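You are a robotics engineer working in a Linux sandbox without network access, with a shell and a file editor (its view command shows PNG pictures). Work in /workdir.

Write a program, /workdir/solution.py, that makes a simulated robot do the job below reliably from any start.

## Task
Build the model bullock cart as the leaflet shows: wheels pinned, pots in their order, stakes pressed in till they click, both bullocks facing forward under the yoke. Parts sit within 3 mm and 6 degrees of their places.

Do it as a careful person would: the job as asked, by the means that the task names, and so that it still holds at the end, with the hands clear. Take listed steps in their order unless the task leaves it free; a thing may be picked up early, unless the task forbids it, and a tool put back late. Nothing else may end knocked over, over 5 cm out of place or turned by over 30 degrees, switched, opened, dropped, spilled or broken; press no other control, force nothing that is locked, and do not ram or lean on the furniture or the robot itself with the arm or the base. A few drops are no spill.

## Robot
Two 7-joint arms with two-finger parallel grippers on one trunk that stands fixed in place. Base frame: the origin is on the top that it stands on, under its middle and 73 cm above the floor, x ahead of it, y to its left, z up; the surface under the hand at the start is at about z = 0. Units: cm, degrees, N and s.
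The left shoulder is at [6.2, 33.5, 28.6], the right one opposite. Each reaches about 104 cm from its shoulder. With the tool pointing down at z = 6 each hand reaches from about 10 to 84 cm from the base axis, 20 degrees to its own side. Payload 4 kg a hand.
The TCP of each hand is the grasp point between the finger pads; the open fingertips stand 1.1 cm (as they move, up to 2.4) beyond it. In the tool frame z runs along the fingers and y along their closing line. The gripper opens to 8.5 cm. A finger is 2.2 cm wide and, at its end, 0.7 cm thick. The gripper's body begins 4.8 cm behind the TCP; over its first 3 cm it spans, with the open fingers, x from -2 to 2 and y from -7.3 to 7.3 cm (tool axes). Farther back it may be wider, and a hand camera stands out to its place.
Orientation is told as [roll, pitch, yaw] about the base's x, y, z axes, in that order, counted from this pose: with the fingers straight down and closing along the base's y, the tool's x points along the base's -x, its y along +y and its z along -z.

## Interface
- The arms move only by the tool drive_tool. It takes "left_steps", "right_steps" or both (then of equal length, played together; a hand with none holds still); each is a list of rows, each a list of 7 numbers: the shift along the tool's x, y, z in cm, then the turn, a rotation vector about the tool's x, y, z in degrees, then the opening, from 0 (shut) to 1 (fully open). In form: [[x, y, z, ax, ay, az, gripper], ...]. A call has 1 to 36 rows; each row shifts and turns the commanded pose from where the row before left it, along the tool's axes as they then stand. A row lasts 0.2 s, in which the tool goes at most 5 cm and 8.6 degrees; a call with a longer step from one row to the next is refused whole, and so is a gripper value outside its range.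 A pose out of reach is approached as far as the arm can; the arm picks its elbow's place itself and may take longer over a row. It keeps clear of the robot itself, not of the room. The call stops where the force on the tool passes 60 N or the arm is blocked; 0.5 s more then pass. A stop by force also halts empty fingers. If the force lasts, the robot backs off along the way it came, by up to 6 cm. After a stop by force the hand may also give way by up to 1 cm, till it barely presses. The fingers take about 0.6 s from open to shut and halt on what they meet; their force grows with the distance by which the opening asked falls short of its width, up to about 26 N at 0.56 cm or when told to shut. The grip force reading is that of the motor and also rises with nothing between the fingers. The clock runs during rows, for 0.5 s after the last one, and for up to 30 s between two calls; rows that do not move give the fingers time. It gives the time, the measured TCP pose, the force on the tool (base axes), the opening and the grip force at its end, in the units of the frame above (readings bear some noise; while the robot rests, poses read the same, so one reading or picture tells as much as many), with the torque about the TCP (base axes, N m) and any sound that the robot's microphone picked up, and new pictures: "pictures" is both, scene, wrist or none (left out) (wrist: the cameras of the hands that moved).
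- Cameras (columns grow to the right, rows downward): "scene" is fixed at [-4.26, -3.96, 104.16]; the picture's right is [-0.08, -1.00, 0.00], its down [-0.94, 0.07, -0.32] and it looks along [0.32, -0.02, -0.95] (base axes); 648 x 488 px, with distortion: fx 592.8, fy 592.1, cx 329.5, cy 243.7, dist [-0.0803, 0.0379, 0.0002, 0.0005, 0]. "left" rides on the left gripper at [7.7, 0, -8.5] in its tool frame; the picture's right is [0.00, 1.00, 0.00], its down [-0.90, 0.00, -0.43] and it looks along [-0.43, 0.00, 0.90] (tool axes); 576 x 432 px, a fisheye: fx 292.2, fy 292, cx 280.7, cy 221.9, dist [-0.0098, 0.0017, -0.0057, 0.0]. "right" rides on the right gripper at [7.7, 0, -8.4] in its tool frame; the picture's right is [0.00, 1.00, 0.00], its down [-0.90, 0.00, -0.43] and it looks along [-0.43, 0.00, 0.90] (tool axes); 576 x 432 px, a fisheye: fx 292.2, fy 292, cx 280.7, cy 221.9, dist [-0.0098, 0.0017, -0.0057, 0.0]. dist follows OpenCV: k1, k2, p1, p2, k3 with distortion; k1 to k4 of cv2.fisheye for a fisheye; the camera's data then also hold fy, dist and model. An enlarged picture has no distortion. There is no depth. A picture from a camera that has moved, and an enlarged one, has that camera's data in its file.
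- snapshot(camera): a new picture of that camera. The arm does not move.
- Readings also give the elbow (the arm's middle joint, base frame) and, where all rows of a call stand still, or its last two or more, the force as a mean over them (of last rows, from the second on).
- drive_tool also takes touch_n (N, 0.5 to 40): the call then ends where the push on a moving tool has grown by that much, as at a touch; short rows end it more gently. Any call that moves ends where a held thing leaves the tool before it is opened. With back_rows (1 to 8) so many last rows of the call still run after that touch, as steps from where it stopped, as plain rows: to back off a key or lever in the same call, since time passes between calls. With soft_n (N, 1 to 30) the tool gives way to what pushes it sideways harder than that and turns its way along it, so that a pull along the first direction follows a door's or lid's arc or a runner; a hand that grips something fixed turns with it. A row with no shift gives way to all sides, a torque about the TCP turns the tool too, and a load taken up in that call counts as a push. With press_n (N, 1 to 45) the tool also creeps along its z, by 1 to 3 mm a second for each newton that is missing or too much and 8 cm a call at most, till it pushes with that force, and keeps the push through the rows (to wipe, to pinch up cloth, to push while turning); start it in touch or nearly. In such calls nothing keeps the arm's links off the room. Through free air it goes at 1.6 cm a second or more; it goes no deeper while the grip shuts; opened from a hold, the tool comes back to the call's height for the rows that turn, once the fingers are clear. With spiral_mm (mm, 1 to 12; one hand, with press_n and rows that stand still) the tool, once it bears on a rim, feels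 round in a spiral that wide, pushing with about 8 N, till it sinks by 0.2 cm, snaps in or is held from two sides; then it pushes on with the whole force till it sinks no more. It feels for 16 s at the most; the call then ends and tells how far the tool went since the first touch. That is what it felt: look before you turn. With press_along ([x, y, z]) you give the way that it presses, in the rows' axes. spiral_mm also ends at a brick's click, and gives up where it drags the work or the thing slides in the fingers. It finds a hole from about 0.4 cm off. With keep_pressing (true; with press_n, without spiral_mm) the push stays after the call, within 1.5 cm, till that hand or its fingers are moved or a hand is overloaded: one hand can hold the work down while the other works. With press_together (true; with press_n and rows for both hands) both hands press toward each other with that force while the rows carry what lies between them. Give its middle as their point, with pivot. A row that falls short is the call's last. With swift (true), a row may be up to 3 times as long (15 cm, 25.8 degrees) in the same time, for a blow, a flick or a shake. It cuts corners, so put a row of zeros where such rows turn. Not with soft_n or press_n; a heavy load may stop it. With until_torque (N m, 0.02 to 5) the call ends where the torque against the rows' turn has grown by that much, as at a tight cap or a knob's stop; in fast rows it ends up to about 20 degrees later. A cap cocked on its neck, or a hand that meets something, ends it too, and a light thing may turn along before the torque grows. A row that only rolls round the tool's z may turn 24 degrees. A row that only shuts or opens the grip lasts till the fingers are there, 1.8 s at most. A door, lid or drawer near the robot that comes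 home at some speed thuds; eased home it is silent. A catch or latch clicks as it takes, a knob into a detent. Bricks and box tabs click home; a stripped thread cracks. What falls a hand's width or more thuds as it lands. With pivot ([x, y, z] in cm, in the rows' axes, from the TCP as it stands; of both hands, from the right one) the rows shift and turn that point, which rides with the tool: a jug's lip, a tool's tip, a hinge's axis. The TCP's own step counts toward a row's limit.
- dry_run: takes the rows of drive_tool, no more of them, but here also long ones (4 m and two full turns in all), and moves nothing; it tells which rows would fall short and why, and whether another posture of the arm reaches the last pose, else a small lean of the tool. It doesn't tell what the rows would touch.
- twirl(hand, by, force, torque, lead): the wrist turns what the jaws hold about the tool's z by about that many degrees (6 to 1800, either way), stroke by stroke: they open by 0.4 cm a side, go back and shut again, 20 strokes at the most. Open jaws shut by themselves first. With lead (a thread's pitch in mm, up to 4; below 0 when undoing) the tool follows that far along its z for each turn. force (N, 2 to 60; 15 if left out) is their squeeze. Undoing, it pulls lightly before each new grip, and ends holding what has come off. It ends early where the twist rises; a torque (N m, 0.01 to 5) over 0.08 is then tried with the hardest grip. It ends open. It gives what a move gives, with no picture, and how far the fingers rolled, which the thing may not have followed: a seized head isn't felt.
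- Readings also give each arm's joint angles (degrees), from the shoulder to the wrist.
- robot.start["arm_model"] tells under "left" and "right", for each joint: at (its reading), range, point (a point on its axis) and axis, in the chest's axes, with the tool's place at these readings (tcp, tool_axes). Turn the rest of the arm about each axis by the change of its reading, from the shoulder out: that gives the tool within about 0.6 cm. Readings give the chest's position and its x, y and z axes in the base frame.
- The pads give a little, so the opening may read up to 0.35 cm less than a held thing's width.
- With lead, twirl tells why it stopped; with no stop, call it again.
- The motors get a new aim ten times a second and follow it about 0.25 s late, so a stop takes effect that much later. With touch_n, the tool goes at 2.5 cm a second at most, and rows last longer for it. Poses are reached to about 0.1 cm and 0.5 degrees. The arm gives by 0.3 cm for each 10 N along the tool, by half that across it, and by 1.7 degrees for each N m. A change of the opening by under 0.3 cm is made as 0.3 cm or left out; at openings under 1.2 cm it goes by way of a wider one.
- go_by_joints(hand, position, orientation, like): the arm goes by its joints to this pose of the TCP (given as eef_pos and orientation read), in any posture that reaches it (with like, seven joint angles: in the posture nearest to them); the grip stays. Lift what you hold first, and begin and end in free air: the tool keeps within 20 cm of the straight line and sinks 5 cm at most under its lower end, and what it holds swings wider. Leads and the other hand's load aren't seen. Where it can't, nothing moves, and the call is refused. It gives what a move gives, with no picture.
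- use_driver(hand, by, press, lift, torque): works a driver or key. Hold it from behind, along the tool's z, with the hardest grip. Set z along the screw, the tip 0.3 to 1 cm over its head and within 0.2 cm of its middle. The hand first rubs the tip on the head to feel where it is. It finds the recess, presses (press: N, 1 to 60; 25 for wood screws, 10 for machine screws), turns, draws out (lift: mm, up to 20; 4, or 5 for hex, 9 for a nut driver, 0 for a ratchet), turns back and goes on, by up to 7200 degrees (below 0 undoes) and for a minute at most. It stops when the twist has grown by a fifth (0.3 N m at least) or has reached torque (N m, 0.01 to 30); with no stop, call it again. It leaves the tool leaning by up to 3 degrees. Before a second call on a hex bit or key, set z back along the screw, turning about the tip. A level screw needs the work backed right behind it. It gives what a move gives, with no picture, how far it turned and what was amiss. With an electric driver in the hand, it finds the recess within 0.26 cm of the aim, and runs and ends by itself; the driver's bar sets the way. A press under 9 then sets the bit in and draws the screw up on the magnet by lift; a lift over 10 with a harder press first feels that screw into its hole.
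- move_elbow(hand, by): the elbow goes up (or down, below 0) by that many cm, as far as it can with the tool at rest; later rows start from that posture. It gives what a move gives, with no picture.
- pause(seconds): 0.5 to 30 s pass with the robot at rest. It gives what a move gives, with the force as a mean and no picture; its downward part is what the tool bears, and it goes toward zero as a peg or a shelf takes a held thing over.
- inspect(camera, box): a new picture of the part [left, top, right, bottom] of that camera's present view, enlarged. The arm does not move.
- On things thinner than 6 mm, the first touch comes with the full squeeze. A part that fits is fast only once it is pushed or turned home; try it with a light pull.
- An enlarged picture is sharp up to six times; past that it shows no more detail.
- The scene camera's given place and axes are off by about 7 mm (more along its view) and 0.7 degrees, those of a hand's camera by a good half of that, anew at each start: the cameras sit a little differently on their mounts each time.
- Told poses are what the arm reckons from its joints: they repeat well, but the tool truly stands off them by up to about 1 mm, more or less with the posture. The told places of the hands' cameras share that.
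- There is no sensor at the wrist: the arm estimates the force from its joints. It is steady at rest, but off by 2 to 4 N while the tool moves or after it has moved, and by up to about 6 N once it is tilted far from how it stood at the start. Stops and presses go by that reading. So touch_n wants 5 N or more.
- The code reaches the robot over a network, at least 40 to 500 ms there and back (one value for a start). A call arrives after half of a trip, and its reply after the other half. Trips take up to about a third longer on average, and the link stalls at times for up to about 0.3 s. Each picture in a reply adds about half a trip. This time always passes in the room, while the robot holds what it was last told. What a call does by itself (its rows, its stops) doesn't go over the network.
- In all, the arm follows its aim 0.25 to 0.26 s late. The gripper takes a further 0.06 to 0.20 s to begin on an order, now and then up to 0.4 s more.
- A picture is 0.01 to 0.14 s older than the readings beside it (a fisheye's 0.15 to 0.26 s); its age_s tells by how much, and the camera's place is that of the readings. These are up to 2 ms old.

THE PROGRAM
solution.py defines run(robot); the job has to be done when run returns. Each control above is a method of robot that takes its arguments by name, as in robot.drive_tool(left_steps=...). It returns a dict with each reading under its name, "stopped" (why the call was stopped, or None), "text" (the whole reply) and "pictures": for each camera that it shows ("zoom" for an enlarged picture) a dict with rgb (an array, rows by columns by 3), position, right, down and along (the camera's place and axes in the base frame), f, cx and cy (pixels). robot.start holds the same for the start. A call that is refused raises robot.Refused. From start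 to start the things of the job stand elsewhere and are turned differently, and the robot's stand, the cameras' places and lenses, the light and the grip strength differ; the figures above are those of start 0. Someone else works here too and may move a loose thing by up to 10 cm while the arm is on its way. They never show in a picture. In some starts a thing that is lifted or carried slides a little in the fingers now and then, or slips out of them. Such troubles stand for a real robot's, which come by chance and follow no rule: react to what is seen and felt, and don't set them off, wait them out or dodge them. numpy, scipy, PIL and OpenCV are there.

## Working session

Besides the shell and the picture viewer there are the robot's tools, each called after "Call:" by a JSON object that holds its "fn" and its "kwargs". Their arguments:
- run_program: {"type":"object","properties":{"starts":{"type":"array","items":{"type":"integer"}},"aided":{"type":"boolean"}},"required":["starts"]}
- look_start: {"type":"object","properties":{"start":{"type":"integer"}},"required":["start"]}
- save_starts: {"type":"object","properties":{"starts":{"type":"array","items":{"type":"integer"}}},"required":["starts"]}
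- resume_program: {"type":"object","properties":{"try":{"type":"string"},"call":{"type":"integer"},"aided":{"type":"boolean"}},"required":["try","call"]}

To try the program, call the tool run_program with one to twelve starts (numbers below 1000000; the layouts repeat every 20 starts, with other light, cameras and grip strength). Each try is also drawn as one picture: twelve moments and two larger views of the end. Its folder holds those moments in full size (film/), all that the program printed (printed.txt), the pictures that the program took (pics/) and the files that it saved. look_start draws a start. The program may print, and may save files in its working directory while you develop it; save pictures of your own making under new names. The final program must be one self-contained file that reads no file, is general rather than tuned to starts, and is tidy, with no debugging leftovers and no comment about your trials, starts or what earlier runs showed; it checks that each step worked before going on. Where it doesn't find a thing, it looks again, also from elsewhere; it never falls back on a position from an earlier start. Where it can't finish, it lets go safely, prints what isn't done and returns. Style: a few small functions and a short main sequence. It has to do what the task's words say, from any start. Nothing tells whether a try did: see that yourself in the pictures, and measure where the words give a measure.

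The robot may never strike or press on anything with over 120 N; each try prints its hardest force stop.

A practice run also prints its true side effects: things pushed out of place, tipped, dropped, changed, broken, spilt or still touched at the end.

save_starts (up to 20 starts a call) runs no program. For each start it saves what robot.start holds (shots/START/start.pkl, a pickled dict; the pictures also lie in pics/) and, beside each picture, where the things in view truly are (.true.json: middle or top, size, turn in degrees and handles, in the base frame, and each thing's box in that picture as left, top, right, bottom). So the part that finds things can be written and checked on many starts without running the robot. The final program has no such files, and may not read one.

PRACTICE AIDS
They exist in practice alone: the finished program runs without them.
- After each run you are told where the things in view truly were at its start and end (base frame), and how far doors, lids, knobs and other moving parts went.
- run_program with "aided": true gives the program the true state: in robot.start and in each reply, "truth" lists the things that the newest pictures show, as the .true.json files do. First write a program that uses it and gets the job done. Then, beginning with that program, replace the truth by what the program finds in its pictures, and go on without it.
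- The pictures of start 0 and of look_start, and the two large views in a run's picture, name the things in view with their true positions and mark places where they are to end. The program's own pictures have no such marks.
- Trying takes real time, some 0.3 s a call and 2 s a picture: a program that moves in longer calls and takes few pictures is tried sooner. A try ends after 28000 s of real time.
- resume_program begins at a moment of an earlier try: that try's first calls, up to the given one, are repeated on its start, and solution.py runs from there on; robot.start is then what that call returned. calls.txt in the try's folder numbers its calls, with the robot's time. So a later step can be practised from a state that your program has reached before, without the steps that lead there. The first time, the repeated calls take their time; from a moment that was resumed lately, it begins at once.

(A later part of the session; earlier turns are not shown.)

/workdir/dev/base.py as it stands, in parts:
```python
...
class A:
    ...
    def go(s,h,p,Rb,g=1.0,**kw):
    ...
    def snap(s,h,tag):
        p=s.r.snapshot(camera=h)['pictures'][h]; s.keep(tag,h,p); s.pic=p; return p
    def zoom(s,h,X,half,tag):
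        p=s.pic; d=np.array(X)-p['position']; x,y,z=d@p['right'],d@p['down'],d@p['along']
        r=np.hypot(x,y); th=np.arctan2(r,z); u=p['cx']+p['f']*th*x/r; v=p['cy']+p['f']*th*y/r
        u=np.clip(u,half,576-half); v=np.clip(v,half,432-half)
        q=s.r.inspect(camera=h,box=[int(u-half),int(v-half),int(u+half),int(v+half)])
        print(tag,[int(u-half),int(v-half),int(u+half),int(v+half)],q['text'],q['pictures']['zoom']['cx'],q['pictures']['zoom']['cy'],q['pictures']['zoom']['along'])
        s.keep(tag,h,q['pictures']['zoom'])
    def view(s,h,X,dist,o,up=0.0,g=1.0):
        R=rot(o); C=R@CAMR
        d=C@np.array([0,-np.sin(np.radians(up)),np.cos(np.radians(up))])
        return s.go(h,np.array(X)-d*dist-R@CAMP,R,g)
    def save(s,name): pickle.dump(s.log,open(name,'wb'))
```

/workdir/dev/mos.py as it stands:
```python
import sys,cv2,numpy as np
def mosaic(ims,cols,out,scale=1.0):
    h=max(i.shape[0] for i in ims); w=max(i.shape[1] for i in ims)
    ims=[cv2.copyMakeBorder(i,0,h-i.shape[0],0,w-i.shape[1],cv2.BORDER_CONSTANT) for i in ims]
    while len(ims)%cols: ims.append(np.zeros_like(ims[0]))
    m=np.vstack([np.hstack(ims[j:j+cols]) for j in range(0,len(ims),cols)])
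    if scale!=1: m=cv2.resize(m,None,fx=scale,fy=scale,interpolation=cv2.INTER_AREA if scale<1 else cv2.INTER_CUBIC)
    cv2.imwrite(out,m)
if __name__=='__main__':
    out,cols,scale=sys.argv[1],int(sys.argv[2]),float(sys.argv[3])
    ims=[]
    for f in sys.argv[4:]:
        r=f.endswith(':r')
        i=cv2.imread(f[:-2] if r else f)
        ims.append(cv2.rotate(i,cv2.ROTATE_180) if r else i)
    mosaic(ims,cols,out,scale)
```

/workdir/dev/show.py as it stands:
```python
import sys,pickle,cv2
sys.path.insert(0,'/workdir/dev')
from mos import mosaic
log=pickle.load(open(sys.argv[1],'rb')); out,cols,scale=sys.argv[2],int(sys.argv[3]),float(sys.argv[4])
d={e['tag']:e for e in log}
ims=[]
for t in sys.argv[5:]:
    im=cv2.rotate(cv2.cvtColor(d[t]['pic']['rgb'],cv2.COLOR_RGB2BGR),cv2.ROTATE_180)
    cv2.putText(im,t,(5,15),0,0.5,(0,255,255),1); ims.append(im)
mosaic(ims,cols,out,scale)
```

View /workdir/v/a.png

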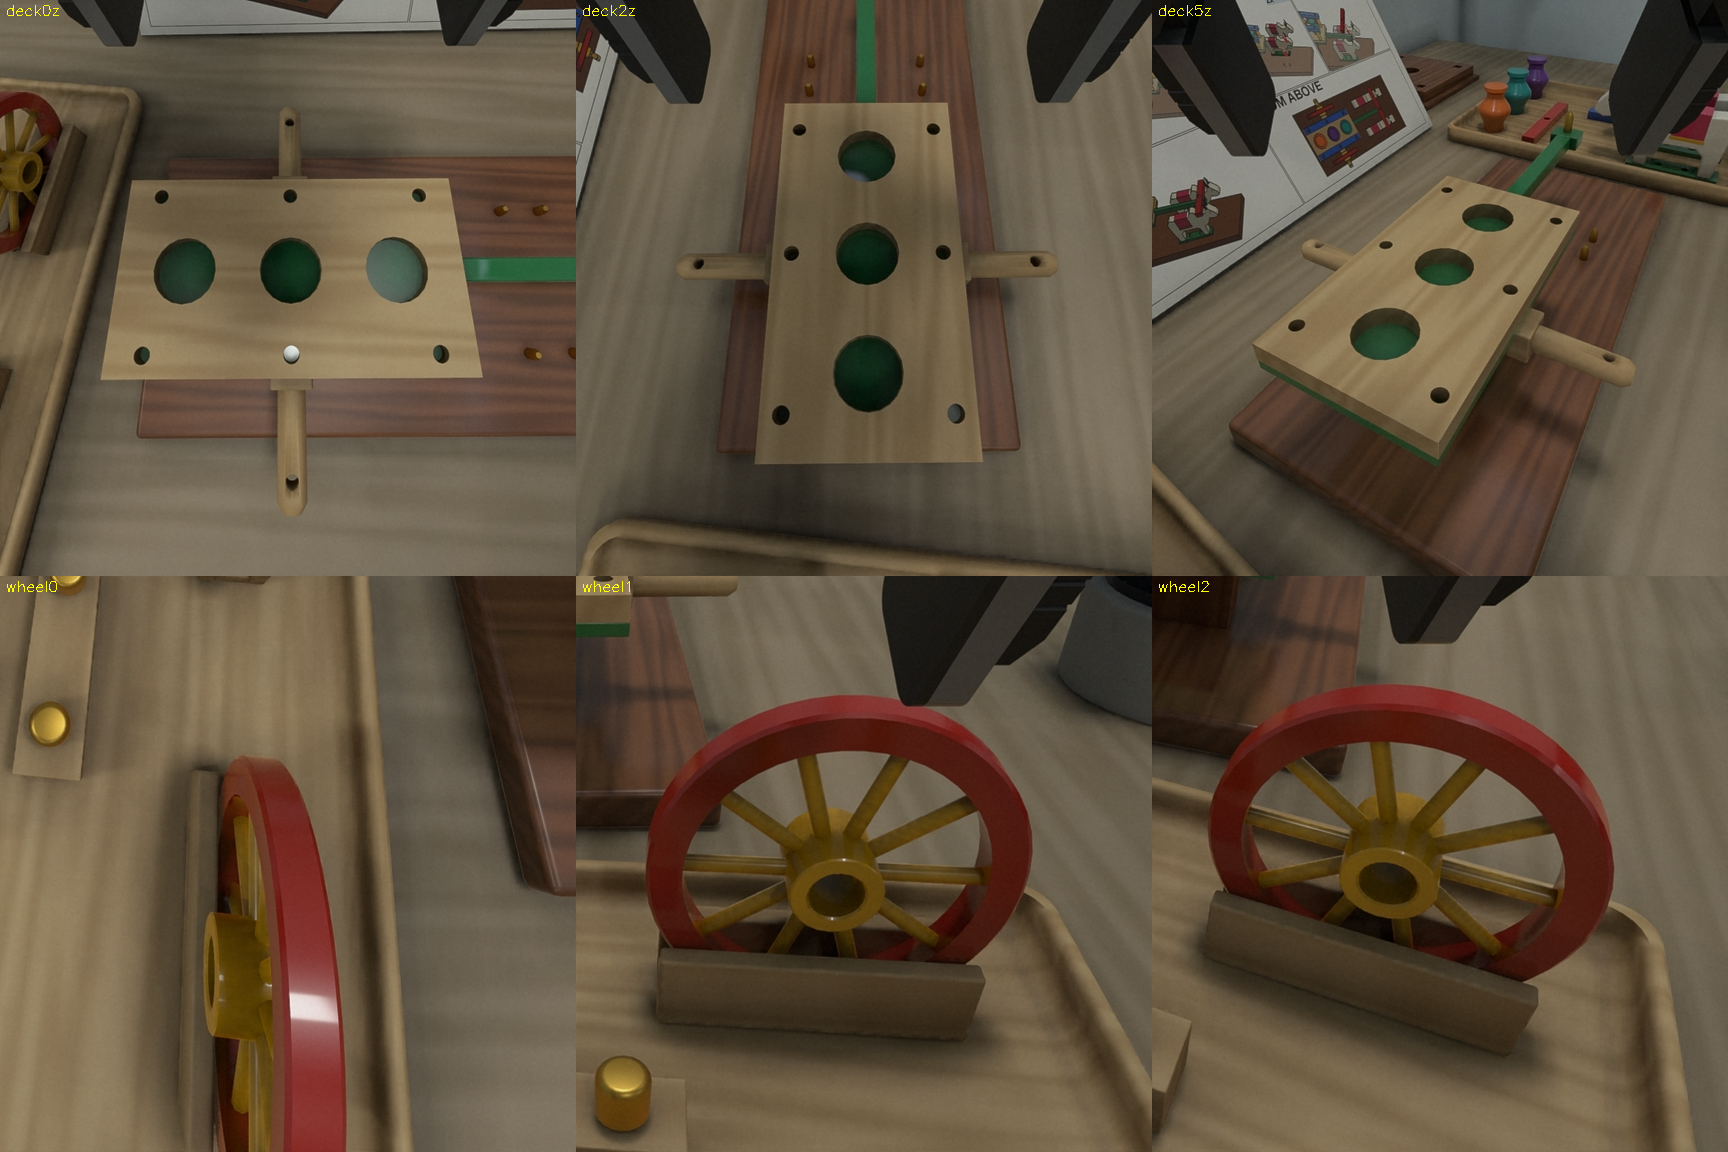

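View /workdir/v/b.png

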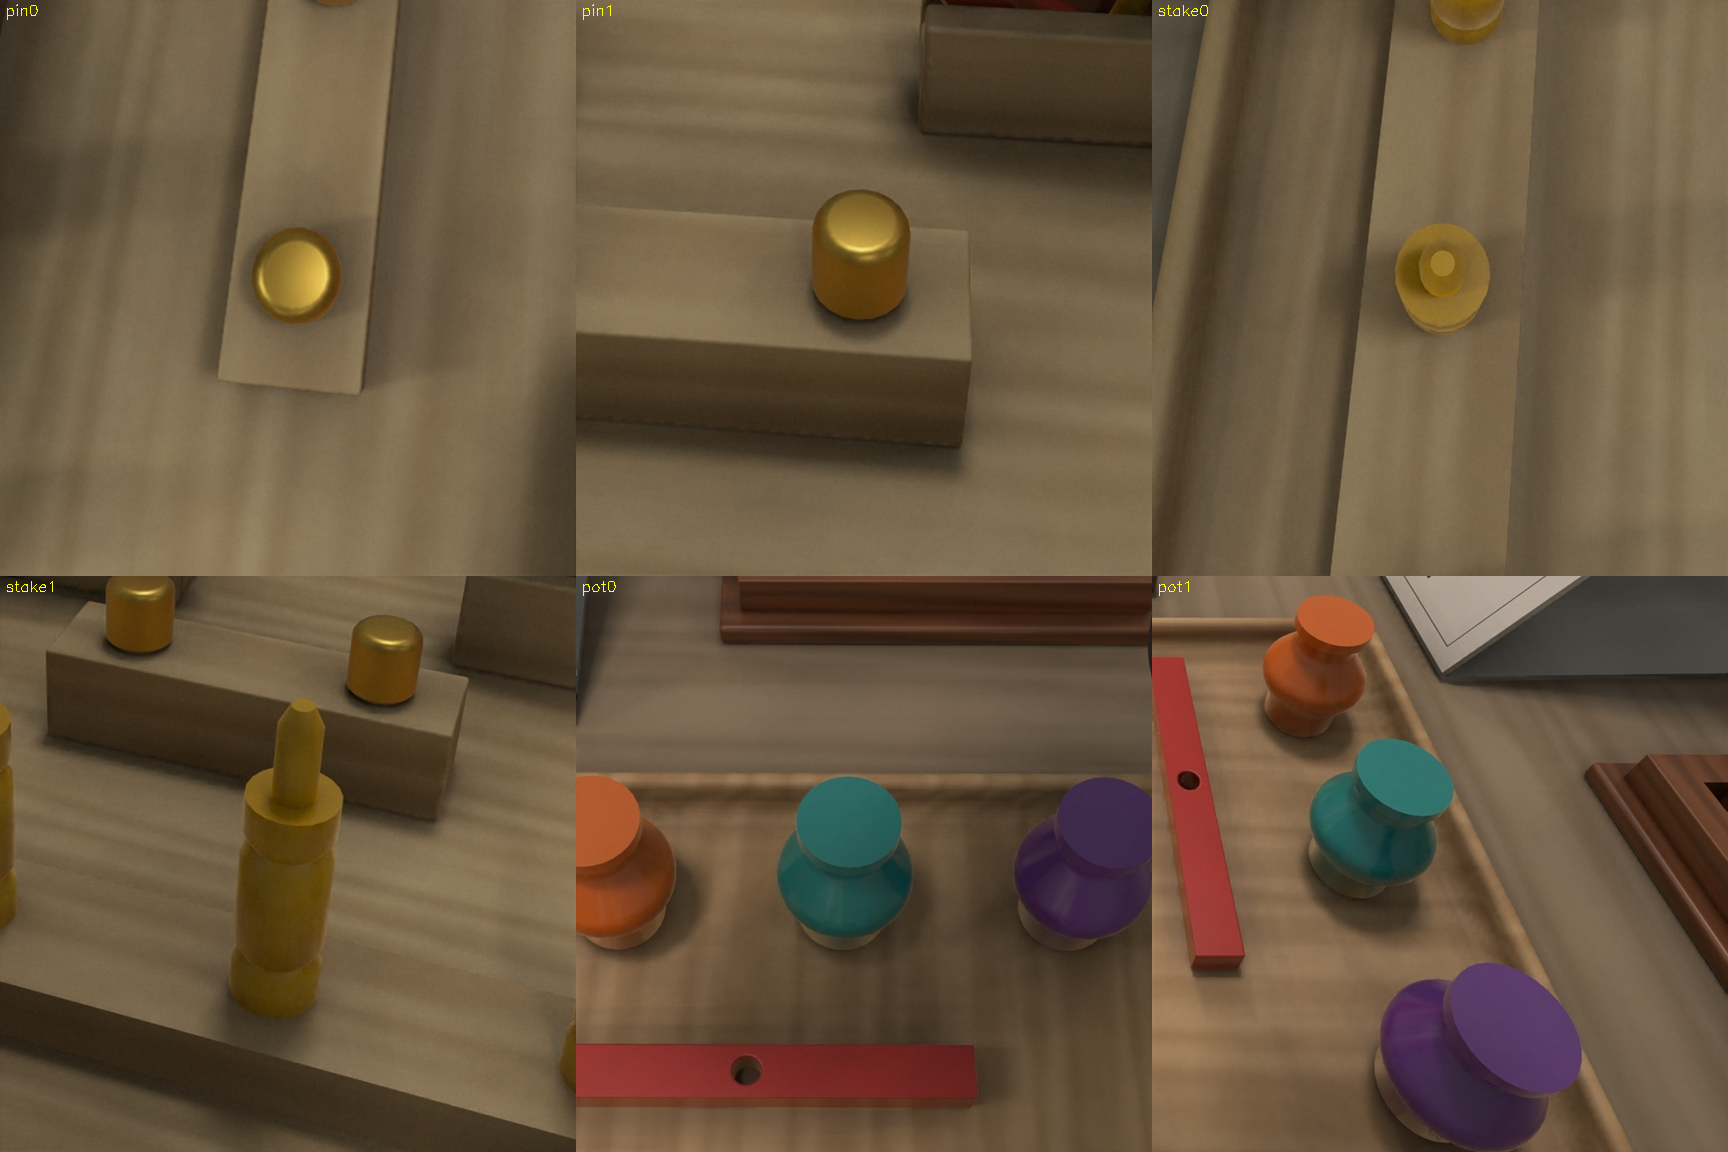

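View /workdir/v/c.png

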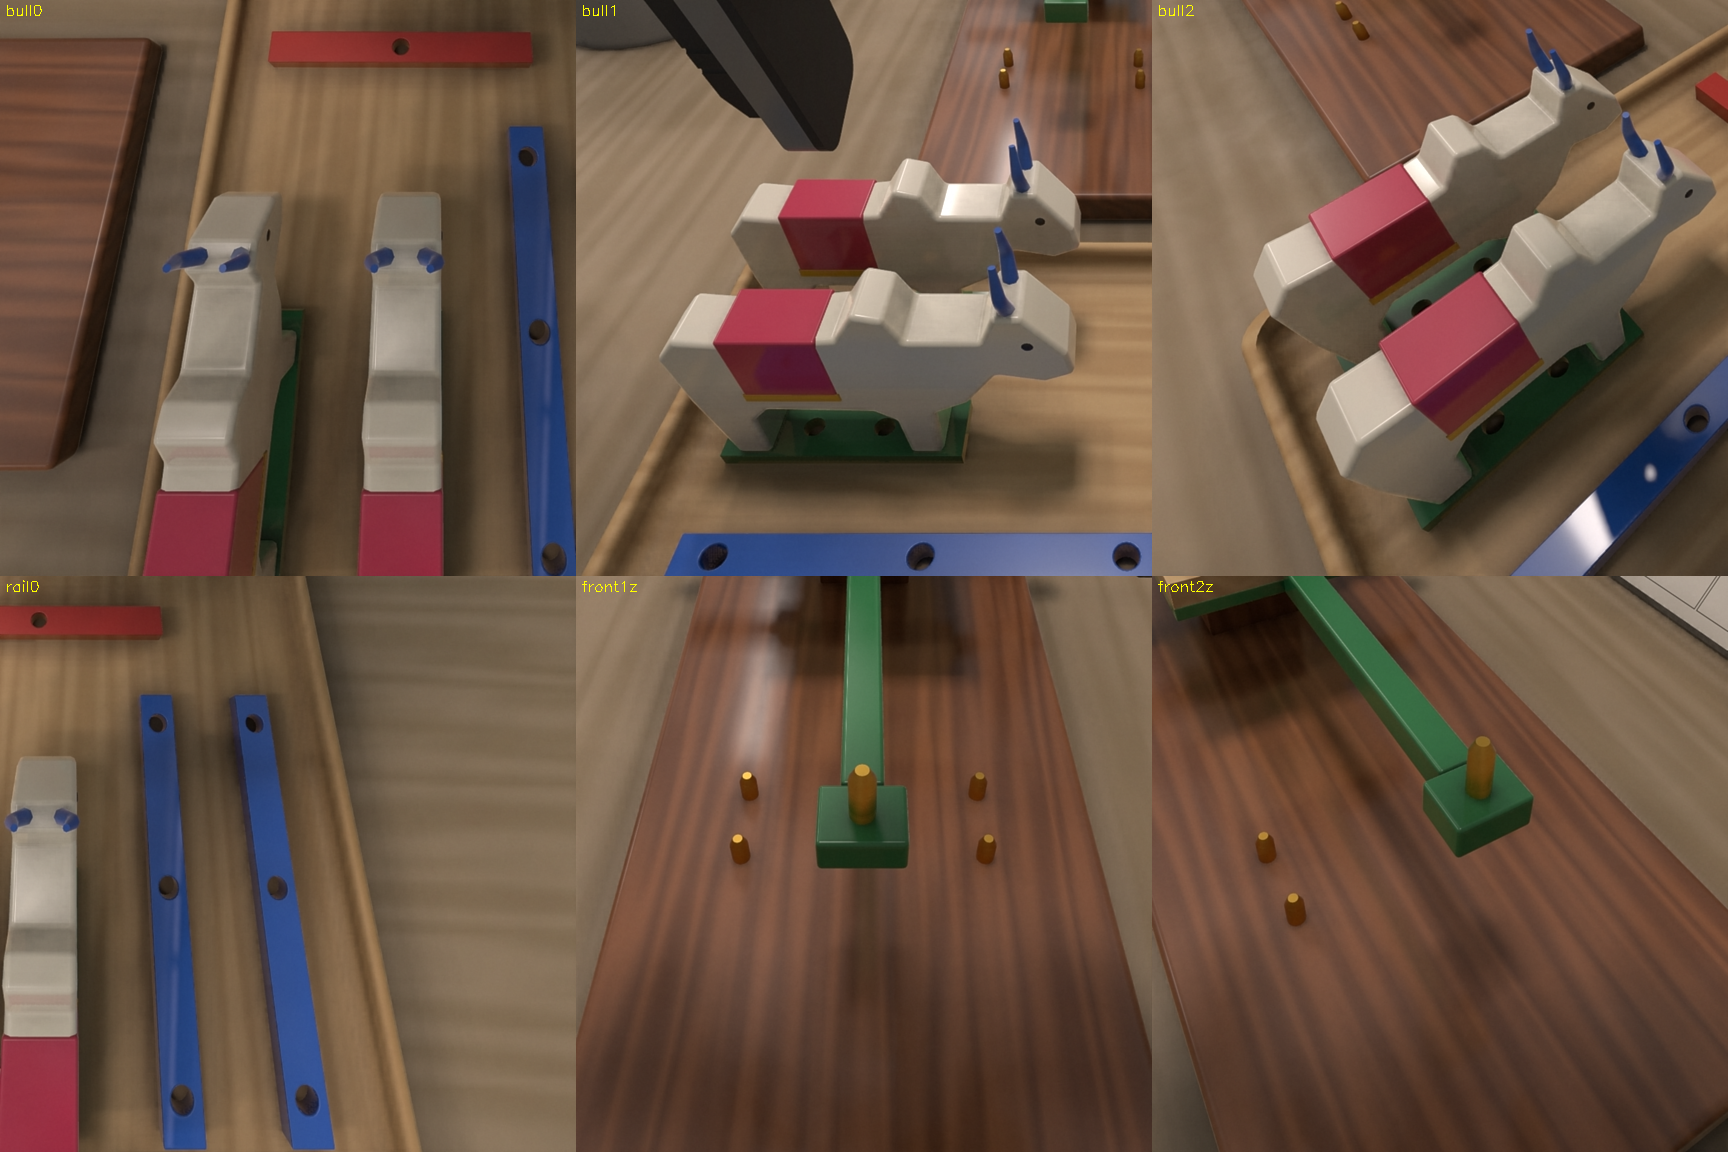

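```bash
cd /workdir && cat > dev/ba.py <<'EOF'
import sys,pickle,cv2,numpy as np
from scipy.spatial.transform import Rotation as Rot
from scipy.optimize import least_squares
log=pickle.load(open('/workdir/runs/004_start0/log.pkl','rb')); D={e['tag']:e for e in log}
def pose(p,c):
    R=np.array([p['right'],p['down'],p['along']]).T; u,_,v=np.linalg.svd(R); R=u@v
    return np.array(p['position'])+R@c[:3], R@Rot.from_rotvec(c[3:6]).as_matrix()
def rays_cam(p,uv):
    uv=np.atleast_2d(uv).astype(float)
    if p.get('model')=='fisheye':
        K=np.array([[p['f'],0,p['cx']],[0,p['fy'],p['cy']],[0,0,1]])
        n=cv2.fisheye.undistortPoints(uv[:,None],K,np.array(p['dist']))[:,0]
    else: n=(uv-[p['cx'],p['cy']])/p['f']
    d=np.c_[n,np.ones(len(n))]; return d/np.linalg.norm(d,axis=1,keepdims=True)
def proj(p,c,X):
    o,R=pose(p,c); q=(np.atleast_2d(X)-o)@R
    if p.get('model')=='fisheye':
        r=np.hypot(q[:,0],q[:,1]); th=np.arctan2(r,q[:,2]); k=p['dist']; t=th*(1+k[0]*th**2+k[1]*th**4+k[2]*th**6+k[3]*th**8)
        return np.c_[p['cx']+p['f']*t*q[:,0]/r,p['cy']+p['fy']*t*q[:,1]/r]
    return q[:,:2]/q[:,2:]*p['f']+[p['cx'],p['cy']]
def tri(obs,c):
    A=np.zeros((3,3));b=np.zeros(3)
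    for t,uv in obs:
        p=D[t]['pic']; o,R=pose(p,c); d=R@rays_cam(p,uv)[0]; M=np.eye(3)-np.outer(d,d); A+=M; b+=M@o
    return np.linalg.solve(A,b)
def onz(t,uv,z,c):
    p=D[t]['pic']; o,R=pose(p,c); d=R@rays_cam(p,uv)[0]; return o+d*(z-o[2])/d[2]
def m(x,y): return (575-x%576,575-y%576)
def calib(tracks):
    def res(c):
        r=[]
        for obs in tracks:
            X=tri(obs,c)
            for t,uv in obs: r+=list(proj(D[t]['pic'],c,X)[0]-uv)
        return np.r_[r,c[:3]/0.4*0.5,c[3:]/0.007*0.5]
    s=least_squares(res,np.zeros(6),loss='soft_l1',x_scale=[1,1,1,.02,.02,.02]); print('cal',s.x[:3].round(3),np.degrees(s.x[3:]).round(3),'rms',np.sqrt(np.mean(s.fun**2))); return s.x
def T(tags,*pts): return [(t,m(*p)) for t,p in zip(tags,pts) if p]
dk=['deck0z','deck2z','deck5z']
L={'cRL':T(dk,(133,181),(755,463),(1254,346)),'cFL':T(dk,(449,178),(785,103),(1448,176)),'cFR':T(dk,(482,377),(948,103),(1580,210)),'cRR':T(dk,(102,379),(983,461),(1440,443)),
'hRL':T(dk,(161,197),(781,415),(1297,325)),'hML':T(dk,(290,196),(791,253),(1386,245)),'hFL':T(dk,(419,195),(799,130),(1447,190)),
'hRR':T(dk,(142,356),(956,413),(1440,395)),'hMR':T(dk,(291,354),(943,252),(1510,289)),'hFR':T(dk,(441,354),(933,129),(1556,221)),
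'aL':T(dk,(289,122),(698,264),(1320,245)),'aR':T(dk,(292,482),(1036,261),(1609,357)),
'bRL':T(dk,(170,158),(718,451),(1229,427)),'bRR':T(dk,(138,436),(1019,450),None),
'pR':T(dk,(184,271),(868,373),(1385,333)),'pM':T(dk,(291,270),(867,253),(1444,267)),'pF':T(dk,(397,269),(867,156),(1488,217)),
'hub':T(['wheel0','wheel1','wheel2'],(211,974),(836,893),(1388,882)),
'pintop':T(['pin0','pin1','wheel0','wheel1'],(296,274),(862,222),(48,723),(622,1074)),
'pinblk':T(['pin0','pin1'],(220,379),(971,359)),'pinblk2':T(['pin0','pin1'],(361,391),(968,231)),
'staketop':T(['stake0','stake1'],(1442,263),(303,706)),'stakesh':T(['stake0','stake1'],(1442,271),(293,797)),
}
Rr={'b1':T(['front1z','front2z'],(738,838),(1293,898)),'b2':T(['front1z','front2z'],(747,776),(1264,836)),'yp':T(['front1z','front2z'],(862,770),(1483,741)),
'yk':T(['pot0','pot1','bull0','rail0'],(746,1070),(1188,780),(401,46),(38,620)),'teal':T(['pot0','pot1'],(849,822),(1404,777)),
'r1':T(['bull0','bull1','rail0'],(527,157),(1126,556),(157,723)),'r2':T(['bull0','bull1','bull2','rail0'],(539,331),(920,556),(1696,418),(168,887)),'r3':T(['bull0','bull1','rail0'],(553,557),(712,556),(182,1100)),
'eye':T(['bull1','bull2'],(1027,347),(1689,194)),'bh1':T(['bull1','bull2'],(814,426),(1494,422)),'bh2':T(['bull1','bull2'],(884,426),(1558,366)),
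'sadF':T(['bull0','bull1','bull2'],(442,492),(815,344),(1514,324)),'sadFL':T(['bull0','bull1','bull2'],(364,492),(832,290),(1480,272)),'sadR':T(['bull1','bull2'],(714,344),(1417,404)),'sadRL':T(['bull1','bull2'],(744,290),(1381,343)),
'plR':T(['bull1','bull2'],(721,456),(1421,521)),'plF':T(['bull1','bull2'],(965,455),(1644,331)),
'horn':T(['bull0','bull1','bull2'],(440,267),(992,268),(1661,142)),'hornL':T(['bull0','bull1','bull2'],(368,266),(998,231),(1626,115)),
'blkFL':T(['front1z','front2z'],(817,842),(1457,830)),'blkFR':T(['front1z','front2z'],(908,842),(1532,795)),'blkRL':T(['front1z','front2z'],(820,787),(1424,778))}
cL=calib(list(L.values())); cR=calib(list(Rr.values()))
if __name__=='__main__':
    np.set_printoptions(precision=2,suppress=True)
    for S,c in((L,cL),(Rr,cR)):
        for k,o in S.items():
            X=tri(o,c); print(k,X,'err',max(np.linalg.norm(proj(D[t]['pic'],c,X)[0]-uv) for t,uv in o).round(1))
EOF
python3 dev/ba.py
```

```text
cal [-0.026  0.394  0.252] [ 0.189  0.588 -0.4  ] rms 0.5293176367515638
cal [-0.003  0.353  0.171] [ 0.006 -0.429 -0.223] rms 0.8472975638025602
cRL [34.1  10.9   8.29] err 1.1
cFL [34.35 -3.99  8.31] err 0.3
cFR [26.43 -3.95  8.54] err 0.9
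cRR [26.19 10.75  8.45] err 0.6
hRL [33.31  9.42  8.47] err 0.6
hML [33.43  3.48  8.41] err 0.5
hFL [33.53 -2.45  8.36] err 0.4
hRR [27.01  9.3   8.48] err 0.7
hMR [27.13  3.4   8.49] err 0.1
hFR [27.2  -2.54  8.42] err 0.5
aL [37.82  3.58  6.78] err 1.0
aR [22.71  3.34  6.85] err 0.3
bRL [37.46 11.41  1.2 ] err 1.5
bRR [22.68 11.29  0.78] err 0.7
pR [30.18  8.01  8.45] err 0.9
pM [30.27  3.43  8.36] err 0.8
pF [30.32 -1.1   8.42] err 0.5
hub [22.   21.52  5.17] err 2.4
pintop [27.07 25.49  3.59] err 1.3
pinblk [25.78 26.53  2.41] err 0.4
pinblk2 [25.64 24.62  2.38] err 2.0
staketop [27.71 32.19  6.04] err 0.3
stakesh [27.72 32.19  4.75] err 0.4
b1 [ 26.61 -11.74   2.41] err 0.5
b2 [26.61 -9.38  2.49] err 0.1
yp [ 30.45 -14.82   9.66] err 0.0
yk [ 37.61 -32.58   1.44] err 0.7
teal [ 42.62 -35.14   5.42] err 0.9
r1 [ 32.92 -37.94   1.4 ] err 0.2
r2 [ 26.85 -37.94   1.46] err 0.5
r3 [ 20.76 -37.91   1.46] err 1.7
eye [ 30.11 -34.34   6.78] err 0.4
bh1 [ 22.26 -33.36   1.11] err 0.6
bh2 [ 24.66 -33.33   1.08] err 0.1
sadF [ 24.16 -34.24   6.82] err 2.3
sadFL [ 24.18 -32.29   6.91] err 0.8
sadR [ 21.51 -34.36   6.94] err 0.1
sadRL [ 21.46 -32.2    6.77] err 0.8
plR [ 19.4  -34.25   0.9 ] err 3.8
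plF [ 27.56 -34.34   0.84] err 1.0
horn [ 29.43 -34.2    9.76] err 1.0
hornL [ 29.43 -32.42   9.42] err 2.5
blkFL [ 29.48 -15.49   8.01] err 0.0
blkFR [ 31.45 -15.52   8.06] err 0.1
blkRL [ 29.48 -14.08   8.19] err 2.5
```

```bash
cd /workdir && cat dev/base.py > solution.py; cat >> solution.py <<'EOF'
def grip(a,h,g):
    a.last=a.r.drive_tool(**{h+'_steps':[[0,0,0,0,0,0,g]]*4}); print('grip',a.last[h+'_width'],a.last[h+'_grasp_force'],a.last[h+'_ft_force'])
def run(robot):
    a=A(robot)
    S=np.array([33,0,24.])
    a.go('right',[35,-30,28],[0,0,0])
    a.view('right',S+[0,0,2],24,[0,-64.6,90],0)
    for yaw in (0,90):
        a.go('left',S,[0,0,yaw])
        for g in (1,.5,.25,0):
            grip(a,'left',g); a.snap('right',f'hand{yaw}_{g}'); a.zoom('right',S+[0,0,3],110,f'hand{yaw}_{g}z')
            if yaw==0: a.snap('left',f'own_{g}'); a.zoom('left',S,130,f'own_{g}z')
    def show(h,o,name,X,z,g,dz,half,yaws=(0,90),lean=0,yaw0=0):
        a.go(h,[X[0],X[1],20],[0,lean,yaw0],g); a.go(h,[X[0],X[1],z+3],[0,lean,yaw0],g); a.go(h,[X[0],X[1],z],[0,lean,yaw0],g); a.snap(h,name+'_pre'); grip(a,h,0)
        a.go(h,[X[0],X[1],24],[0,lean,yaw0],0)
        for yaw in yaws:
            a.go(h,S,[0,lean,yaw],0); a.snap(o,f'{name}{yaw}'); a.zoom(o,S-[0,0,dz],half,f'{name}{yaw}z')
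        a.snap(h,name+'_own'); a.zoom(h,S-[0,0,dz],max(half,60)*1.3,name+'_ownz')
        a.go(h,[X[0],X[1],24],[0,lean,yaw0],0); a.go(h,[X[0],X[1],z+3],[0,lean,yaw0],0); a.go(h,[X[0],X[1],z],[0,lean,yaw0],0,touch_n=8); grip(a,h,g); a.go(h,[X[0],X[1],24],[0,lean,yaw0],g)
    show('left','right','stake',[32.0,31.8],5.9,.35,3,48,yaws=(90,0),yaw0=-5)
    show('left','right','pin',[31.4,25.1],4.95,.35,3,48,yaws=(90,0),yaw0=-5)
    show('left','right','wheel',[35.7,19.2],10.6,.35,5,75,yaws=(90,0),yaw0=-5)
    a.go('right',[38,-30,28],[0,0,0])
    a.go('left',[35,30,28],[0,0,90]); a.go('left',[35,30,28],[0,0,180]); a.go('left',[35,30,28],[0,0,270])
    a.view('left',S+[0,0,-4],26,[0,-64.6,270],0)
    show('right','left','pot',[42.3,-35.2],6.5,.5,3.5,48,yaws=(90,0))
    show('right','left','bull',[25.4-1.5,-33.4],7.8,.45,3,85,yaws=(90,0),lean=10)
    a.save('log.pkl')
EOF
```

```text
(no output)
```

Call:
{"fn": "run_program", "kwargs": {"starts": [0], "aided": true}}

```text
start 0: the program ran to its end; ended at 237 s after 136 calls; force stops 0; side effects: none; picture: runs/005_start0/film.png
truly, at the start (base frame, cm): cart body middle [30.3, -5.1, 4.8], turned -90.0 degrees; cart wheel middle [21.7, 20.5, 5.1], turned -5.0 degrees; brass linchpin middle [27.0, 25.5, 2.2], turned -5.0 degrees; side rail middle [26.8, -42.2, 1.1], turned 0.0 degrees; toy bullock middle [25.4, -33.4, 5.1], turned 0.0 degrees; cart wheel middle [35.7, 19.2, 5.1], turned -5.0 degrees; brass linchpin middle [31.4, 25.1, 2.2], turned -5.0 degrees; side rail middle [26.8, -38.0, 1.1], turned 0.0 degrees; toy bullock middle [25.4, -28.2, 5.1], turned 0.0 degrees; orange pot middle [42.3, -29.0, 3.1], turned 0.0 degrees; purple pot middle [42.3, -41.4, 3.1], turned 0.0 degrees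; teal pot middle [42.3, -35.2, 3.1], turned 0.0 degrees; red yoke middle [37.4, -32.7, 1.1], turned 0.0 degrees; yellow stake middle [18.9, 33.0, 3.5], turned -5.0 degrees; yellow stake middle [23.3, 32.6, 3.5], turned -5.0 degrees; yellow stake middle [27.6, 32.2, 3.5], turned -5.0 degrees
truly, at the end (base frame, cm): cart body middle [30.3, -5.1, 4.8], turned -90.0 degrees; cart wheel middle [21.8, 20.5, 5.1], turned -5.0 degrees; brass linchpin middle [27.0, 25.5, 2.2], turned -5.0 degrees; side rail middle [26.8, -42.2, 1.1], turned 0.0 degrees; toy bullock middle [25.6, -33.4, 5.1], turned 0.0 degrees; cart wheel middle [35.7, 19.2, 5.1], turned -5.0 degrees; brass linchpin middle [31.5, 25.1, 2.2], turned -5.0 degrees; side rail middle [26.8, -38.0, 1.1], turned 0.0 degrees; toy bullock middle [25.4, -28.2, 5.1], turned 0.0 degrees; orange pot middle [42.3, -29.0, 3.1], turned 0.0 degrees; purple pot middle [42.3, -41.4, 3.1], turned 0.0 degrees; teal pot middle [42.4, -35.1, 3.1], turned 0.0 degrees; red yoke middle [37.4, -32.7, 1.1], turned 0.0 degrees; yellow stake middle [18.9, 33.0, 3.5], turned -5.0 degrees; yellow stake middle [23.3, 32.6, 3.5], turned -5.0 degrees; yellow stake middle [27.7, 32.2, 3.5], turned -5.0 degrees
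 times; it has an f, cx and cy of its own 292.0 256.9 [ 1.3e-03 -1.0e+00  8.0e-04]
right [33.  0. 24.] [32.99, -0.04, 24.01] [-0.5, -0.1, 0.3] None [99.0, 56.4, 103.7, 96.7, -54.2, 97.5, -175.3]
pot0z [232, 179, 328, 275] 5.87 times; it has an f, cx and cy of its own 292.0 256.9 [ 1.2e-03 -1.0e+00  7.0e-04]
pot_ownz [202, 177, 358, 333] 3.41 times; it has an f, cx and cy of its own 290.5 161.8 [ 0.431  -0.0047 -0.9023]
right [ 42.3 -35.2  24. ] [42.2, -35.26, 23.83] [0.2, 0.2, 0.0] None [54.9, 38.4, 95.2, 108.2, -39.1, 79.3, -129.4]
right [ 42.3 -35.2   9.5] [42.34, -35.23, 9.48] [0.2, 0.2, 0.0] None [45.0, 49.5, 78.5, 120.7, -57.1, 62.7, -116.8]
right [ 42.3 -35.2   6.5] [42.29, -35.12, 6.54] [-0.3, -0.2, 0.0] None [43.6, 52.2, 74.7, 122.7, -62.1, 59.2, -113.9]
grip 4.25 0.1 [-1.1, -1.1, 3.2]
right [ 42.3 -35.2  24. ] [42.27, -35.29, 23.94] [0.3, 0.1, 0.0] None [54.7, 38.4, 95.3, 107.9, -39.2, 79.6, -129.3]
right [ 23.9 -33.4  20. ] [24.0, -33.35, 19.97] [-0.1, 9.8, 0.0] None [75.6, 37.0, 115.5, 132.7, -26.7, 74.6, -123.5]
right [ 23.9 -33.4  10.8] [23.94, -33.45, 10.79] [-0.1, 9.8, 0.0] None [59.7, 40.6, 92.9, 142.9, -42.2, 57.5, -114.0]
right [ 23.9 -33.4   7.8] [23.82, -33.37, 7.84] [-0.1, 10.3, 0.0] None [53.9, 43.8, 84.5, 145.0, -49.8, 53.6, -108.9]
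grip 2.0 25.5 [-2.1, 0.8, 0.8]
right [ 23.9 -33.4  24. ] [23.85, -33.45, 24.01] [-0.1, 9.9, -0.1] None [81.0, 35.3, 122.6, 127.4, -21.9, 81.4, -126.4]
right [33.  0. 24.] [33.04, 0.07, 24.08] [0.1, 9.7, 90.1] None [98.0, 45.3, 82.2, 89.1, -35.5, 87.6, -104.6]
bull90z [195, 147, 365, 317] 3.16 times; it has an f, cx and cy of its own 290.3 251.6 [ 1.2e-03 -1.0e+00  8.0e-04]
right [33.  0. 24.] [32.99, -0.02, 23.91] [-0.2, 10.1, 0.0] None [90.2, 55.7, 97.4, 90.6, -54.5, 105.8, -175.3]
bull0z [195, 147, 365, 317] 3.16 times; it has an f, cx and cy of its own 290.3 251.6 [ 1.2e-03 -1.0e+00  7.0e-04]
bull_ownz [169, 161, 390, 382] 2.19 times; it has an f, cx and cy of its own 291.3 150.5 [ 0.2659 -0.002  -0.964 ]
right [ 23.9 -33.4  24. ] [23.77, -33.35, 23.88] [0.2, 10.0, 0.1] None [85.1, 30.9, 121.5, 127.5, -19.8, 78.7, -132.3]
right [ 23.9 -33.4  10.8] [23.93, -33.48, 10.84] [0.2, 10.0, 0.1] None [58.3, 34.0, 86.0, 142.6, -38.2, 51.9, -121.7]
right [ 23.9 -33.4   7.8] [24.01, -33.39, 7.87] [-0.2, 10.0, -0.5] None [51.4, 36.7, 76.0, 144.8, -46.0, 46.0, -117.5]
grip 3.83 0.1 [-2.4, 0.4, 0.9]
right [ 23.9 -33.4  24. ] [23.78, -33.38, 23.94] [-0.1, 9.8, 0.1] None [87.9, 28.9, 121.8, 127.6, -18.4, 77.4, -135.4]
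```

```bash
cd /workdir; grep grip runs/005_start0/printed.txt | tr '\n' ';'; L=runs/005_start0/log.pkl; python3 dev/show.py $L v/a.png 3 1 hand0_1z hand90_1z hand90_0.25z hand0_0z own_1z own_0.25z;python3 dev/show.py $L v/b.png 3 1 stake0z stake90z pin0z wheel0z wheel90z pot0z;python3 dev/show.py $L v/c.png 3 1 bull0z bull_ownz stake_ownz pin_ownz wheel_ownz pot_ownz
```

```text
grip 8.51 0.1 [1.5, 0.3, -0.2];grip 4.25 0.1 [1.3, 0.3, -0.2];grip 2.12 0.0 [1.3, 0.3, -0.3];grip 0.0 19.5 [1.4, 0.3, -0.2];grip 8.48 0.1 [0.1, -0.8, 1.9];grip 4.25 0.0 [0.1, -0.9, 1.8];grip 2.16 0.0 [0.0, -0.9, 2.0];grip 0.0 21.5 [0.0, -0.8, 1.9];grip 1.21 25.5 [1.0, 0.3, 0.4];grip 2.95 0.2 [0.2, 0.7, 0.8];grip 1.15 25.9 [0.6, -1.1, 0.5];grip 2.95 0.2 [1.1, -0.1, 2.1];grip 1.01 25.8 [0.8, 0.2, 1.1];grip 3.04 0.1 [1.1, -0.2, 0.1];grip 2.48 26.1 [-0.9, -0.1, 2.0];grip 4.25 0.1 [-1.1, -1.1, 3.2];grip 2.0 25.5 [-2.1, 0.8, 0.8];grip 3.83 0.1 [-2.4, 0.4, 0.9];
```

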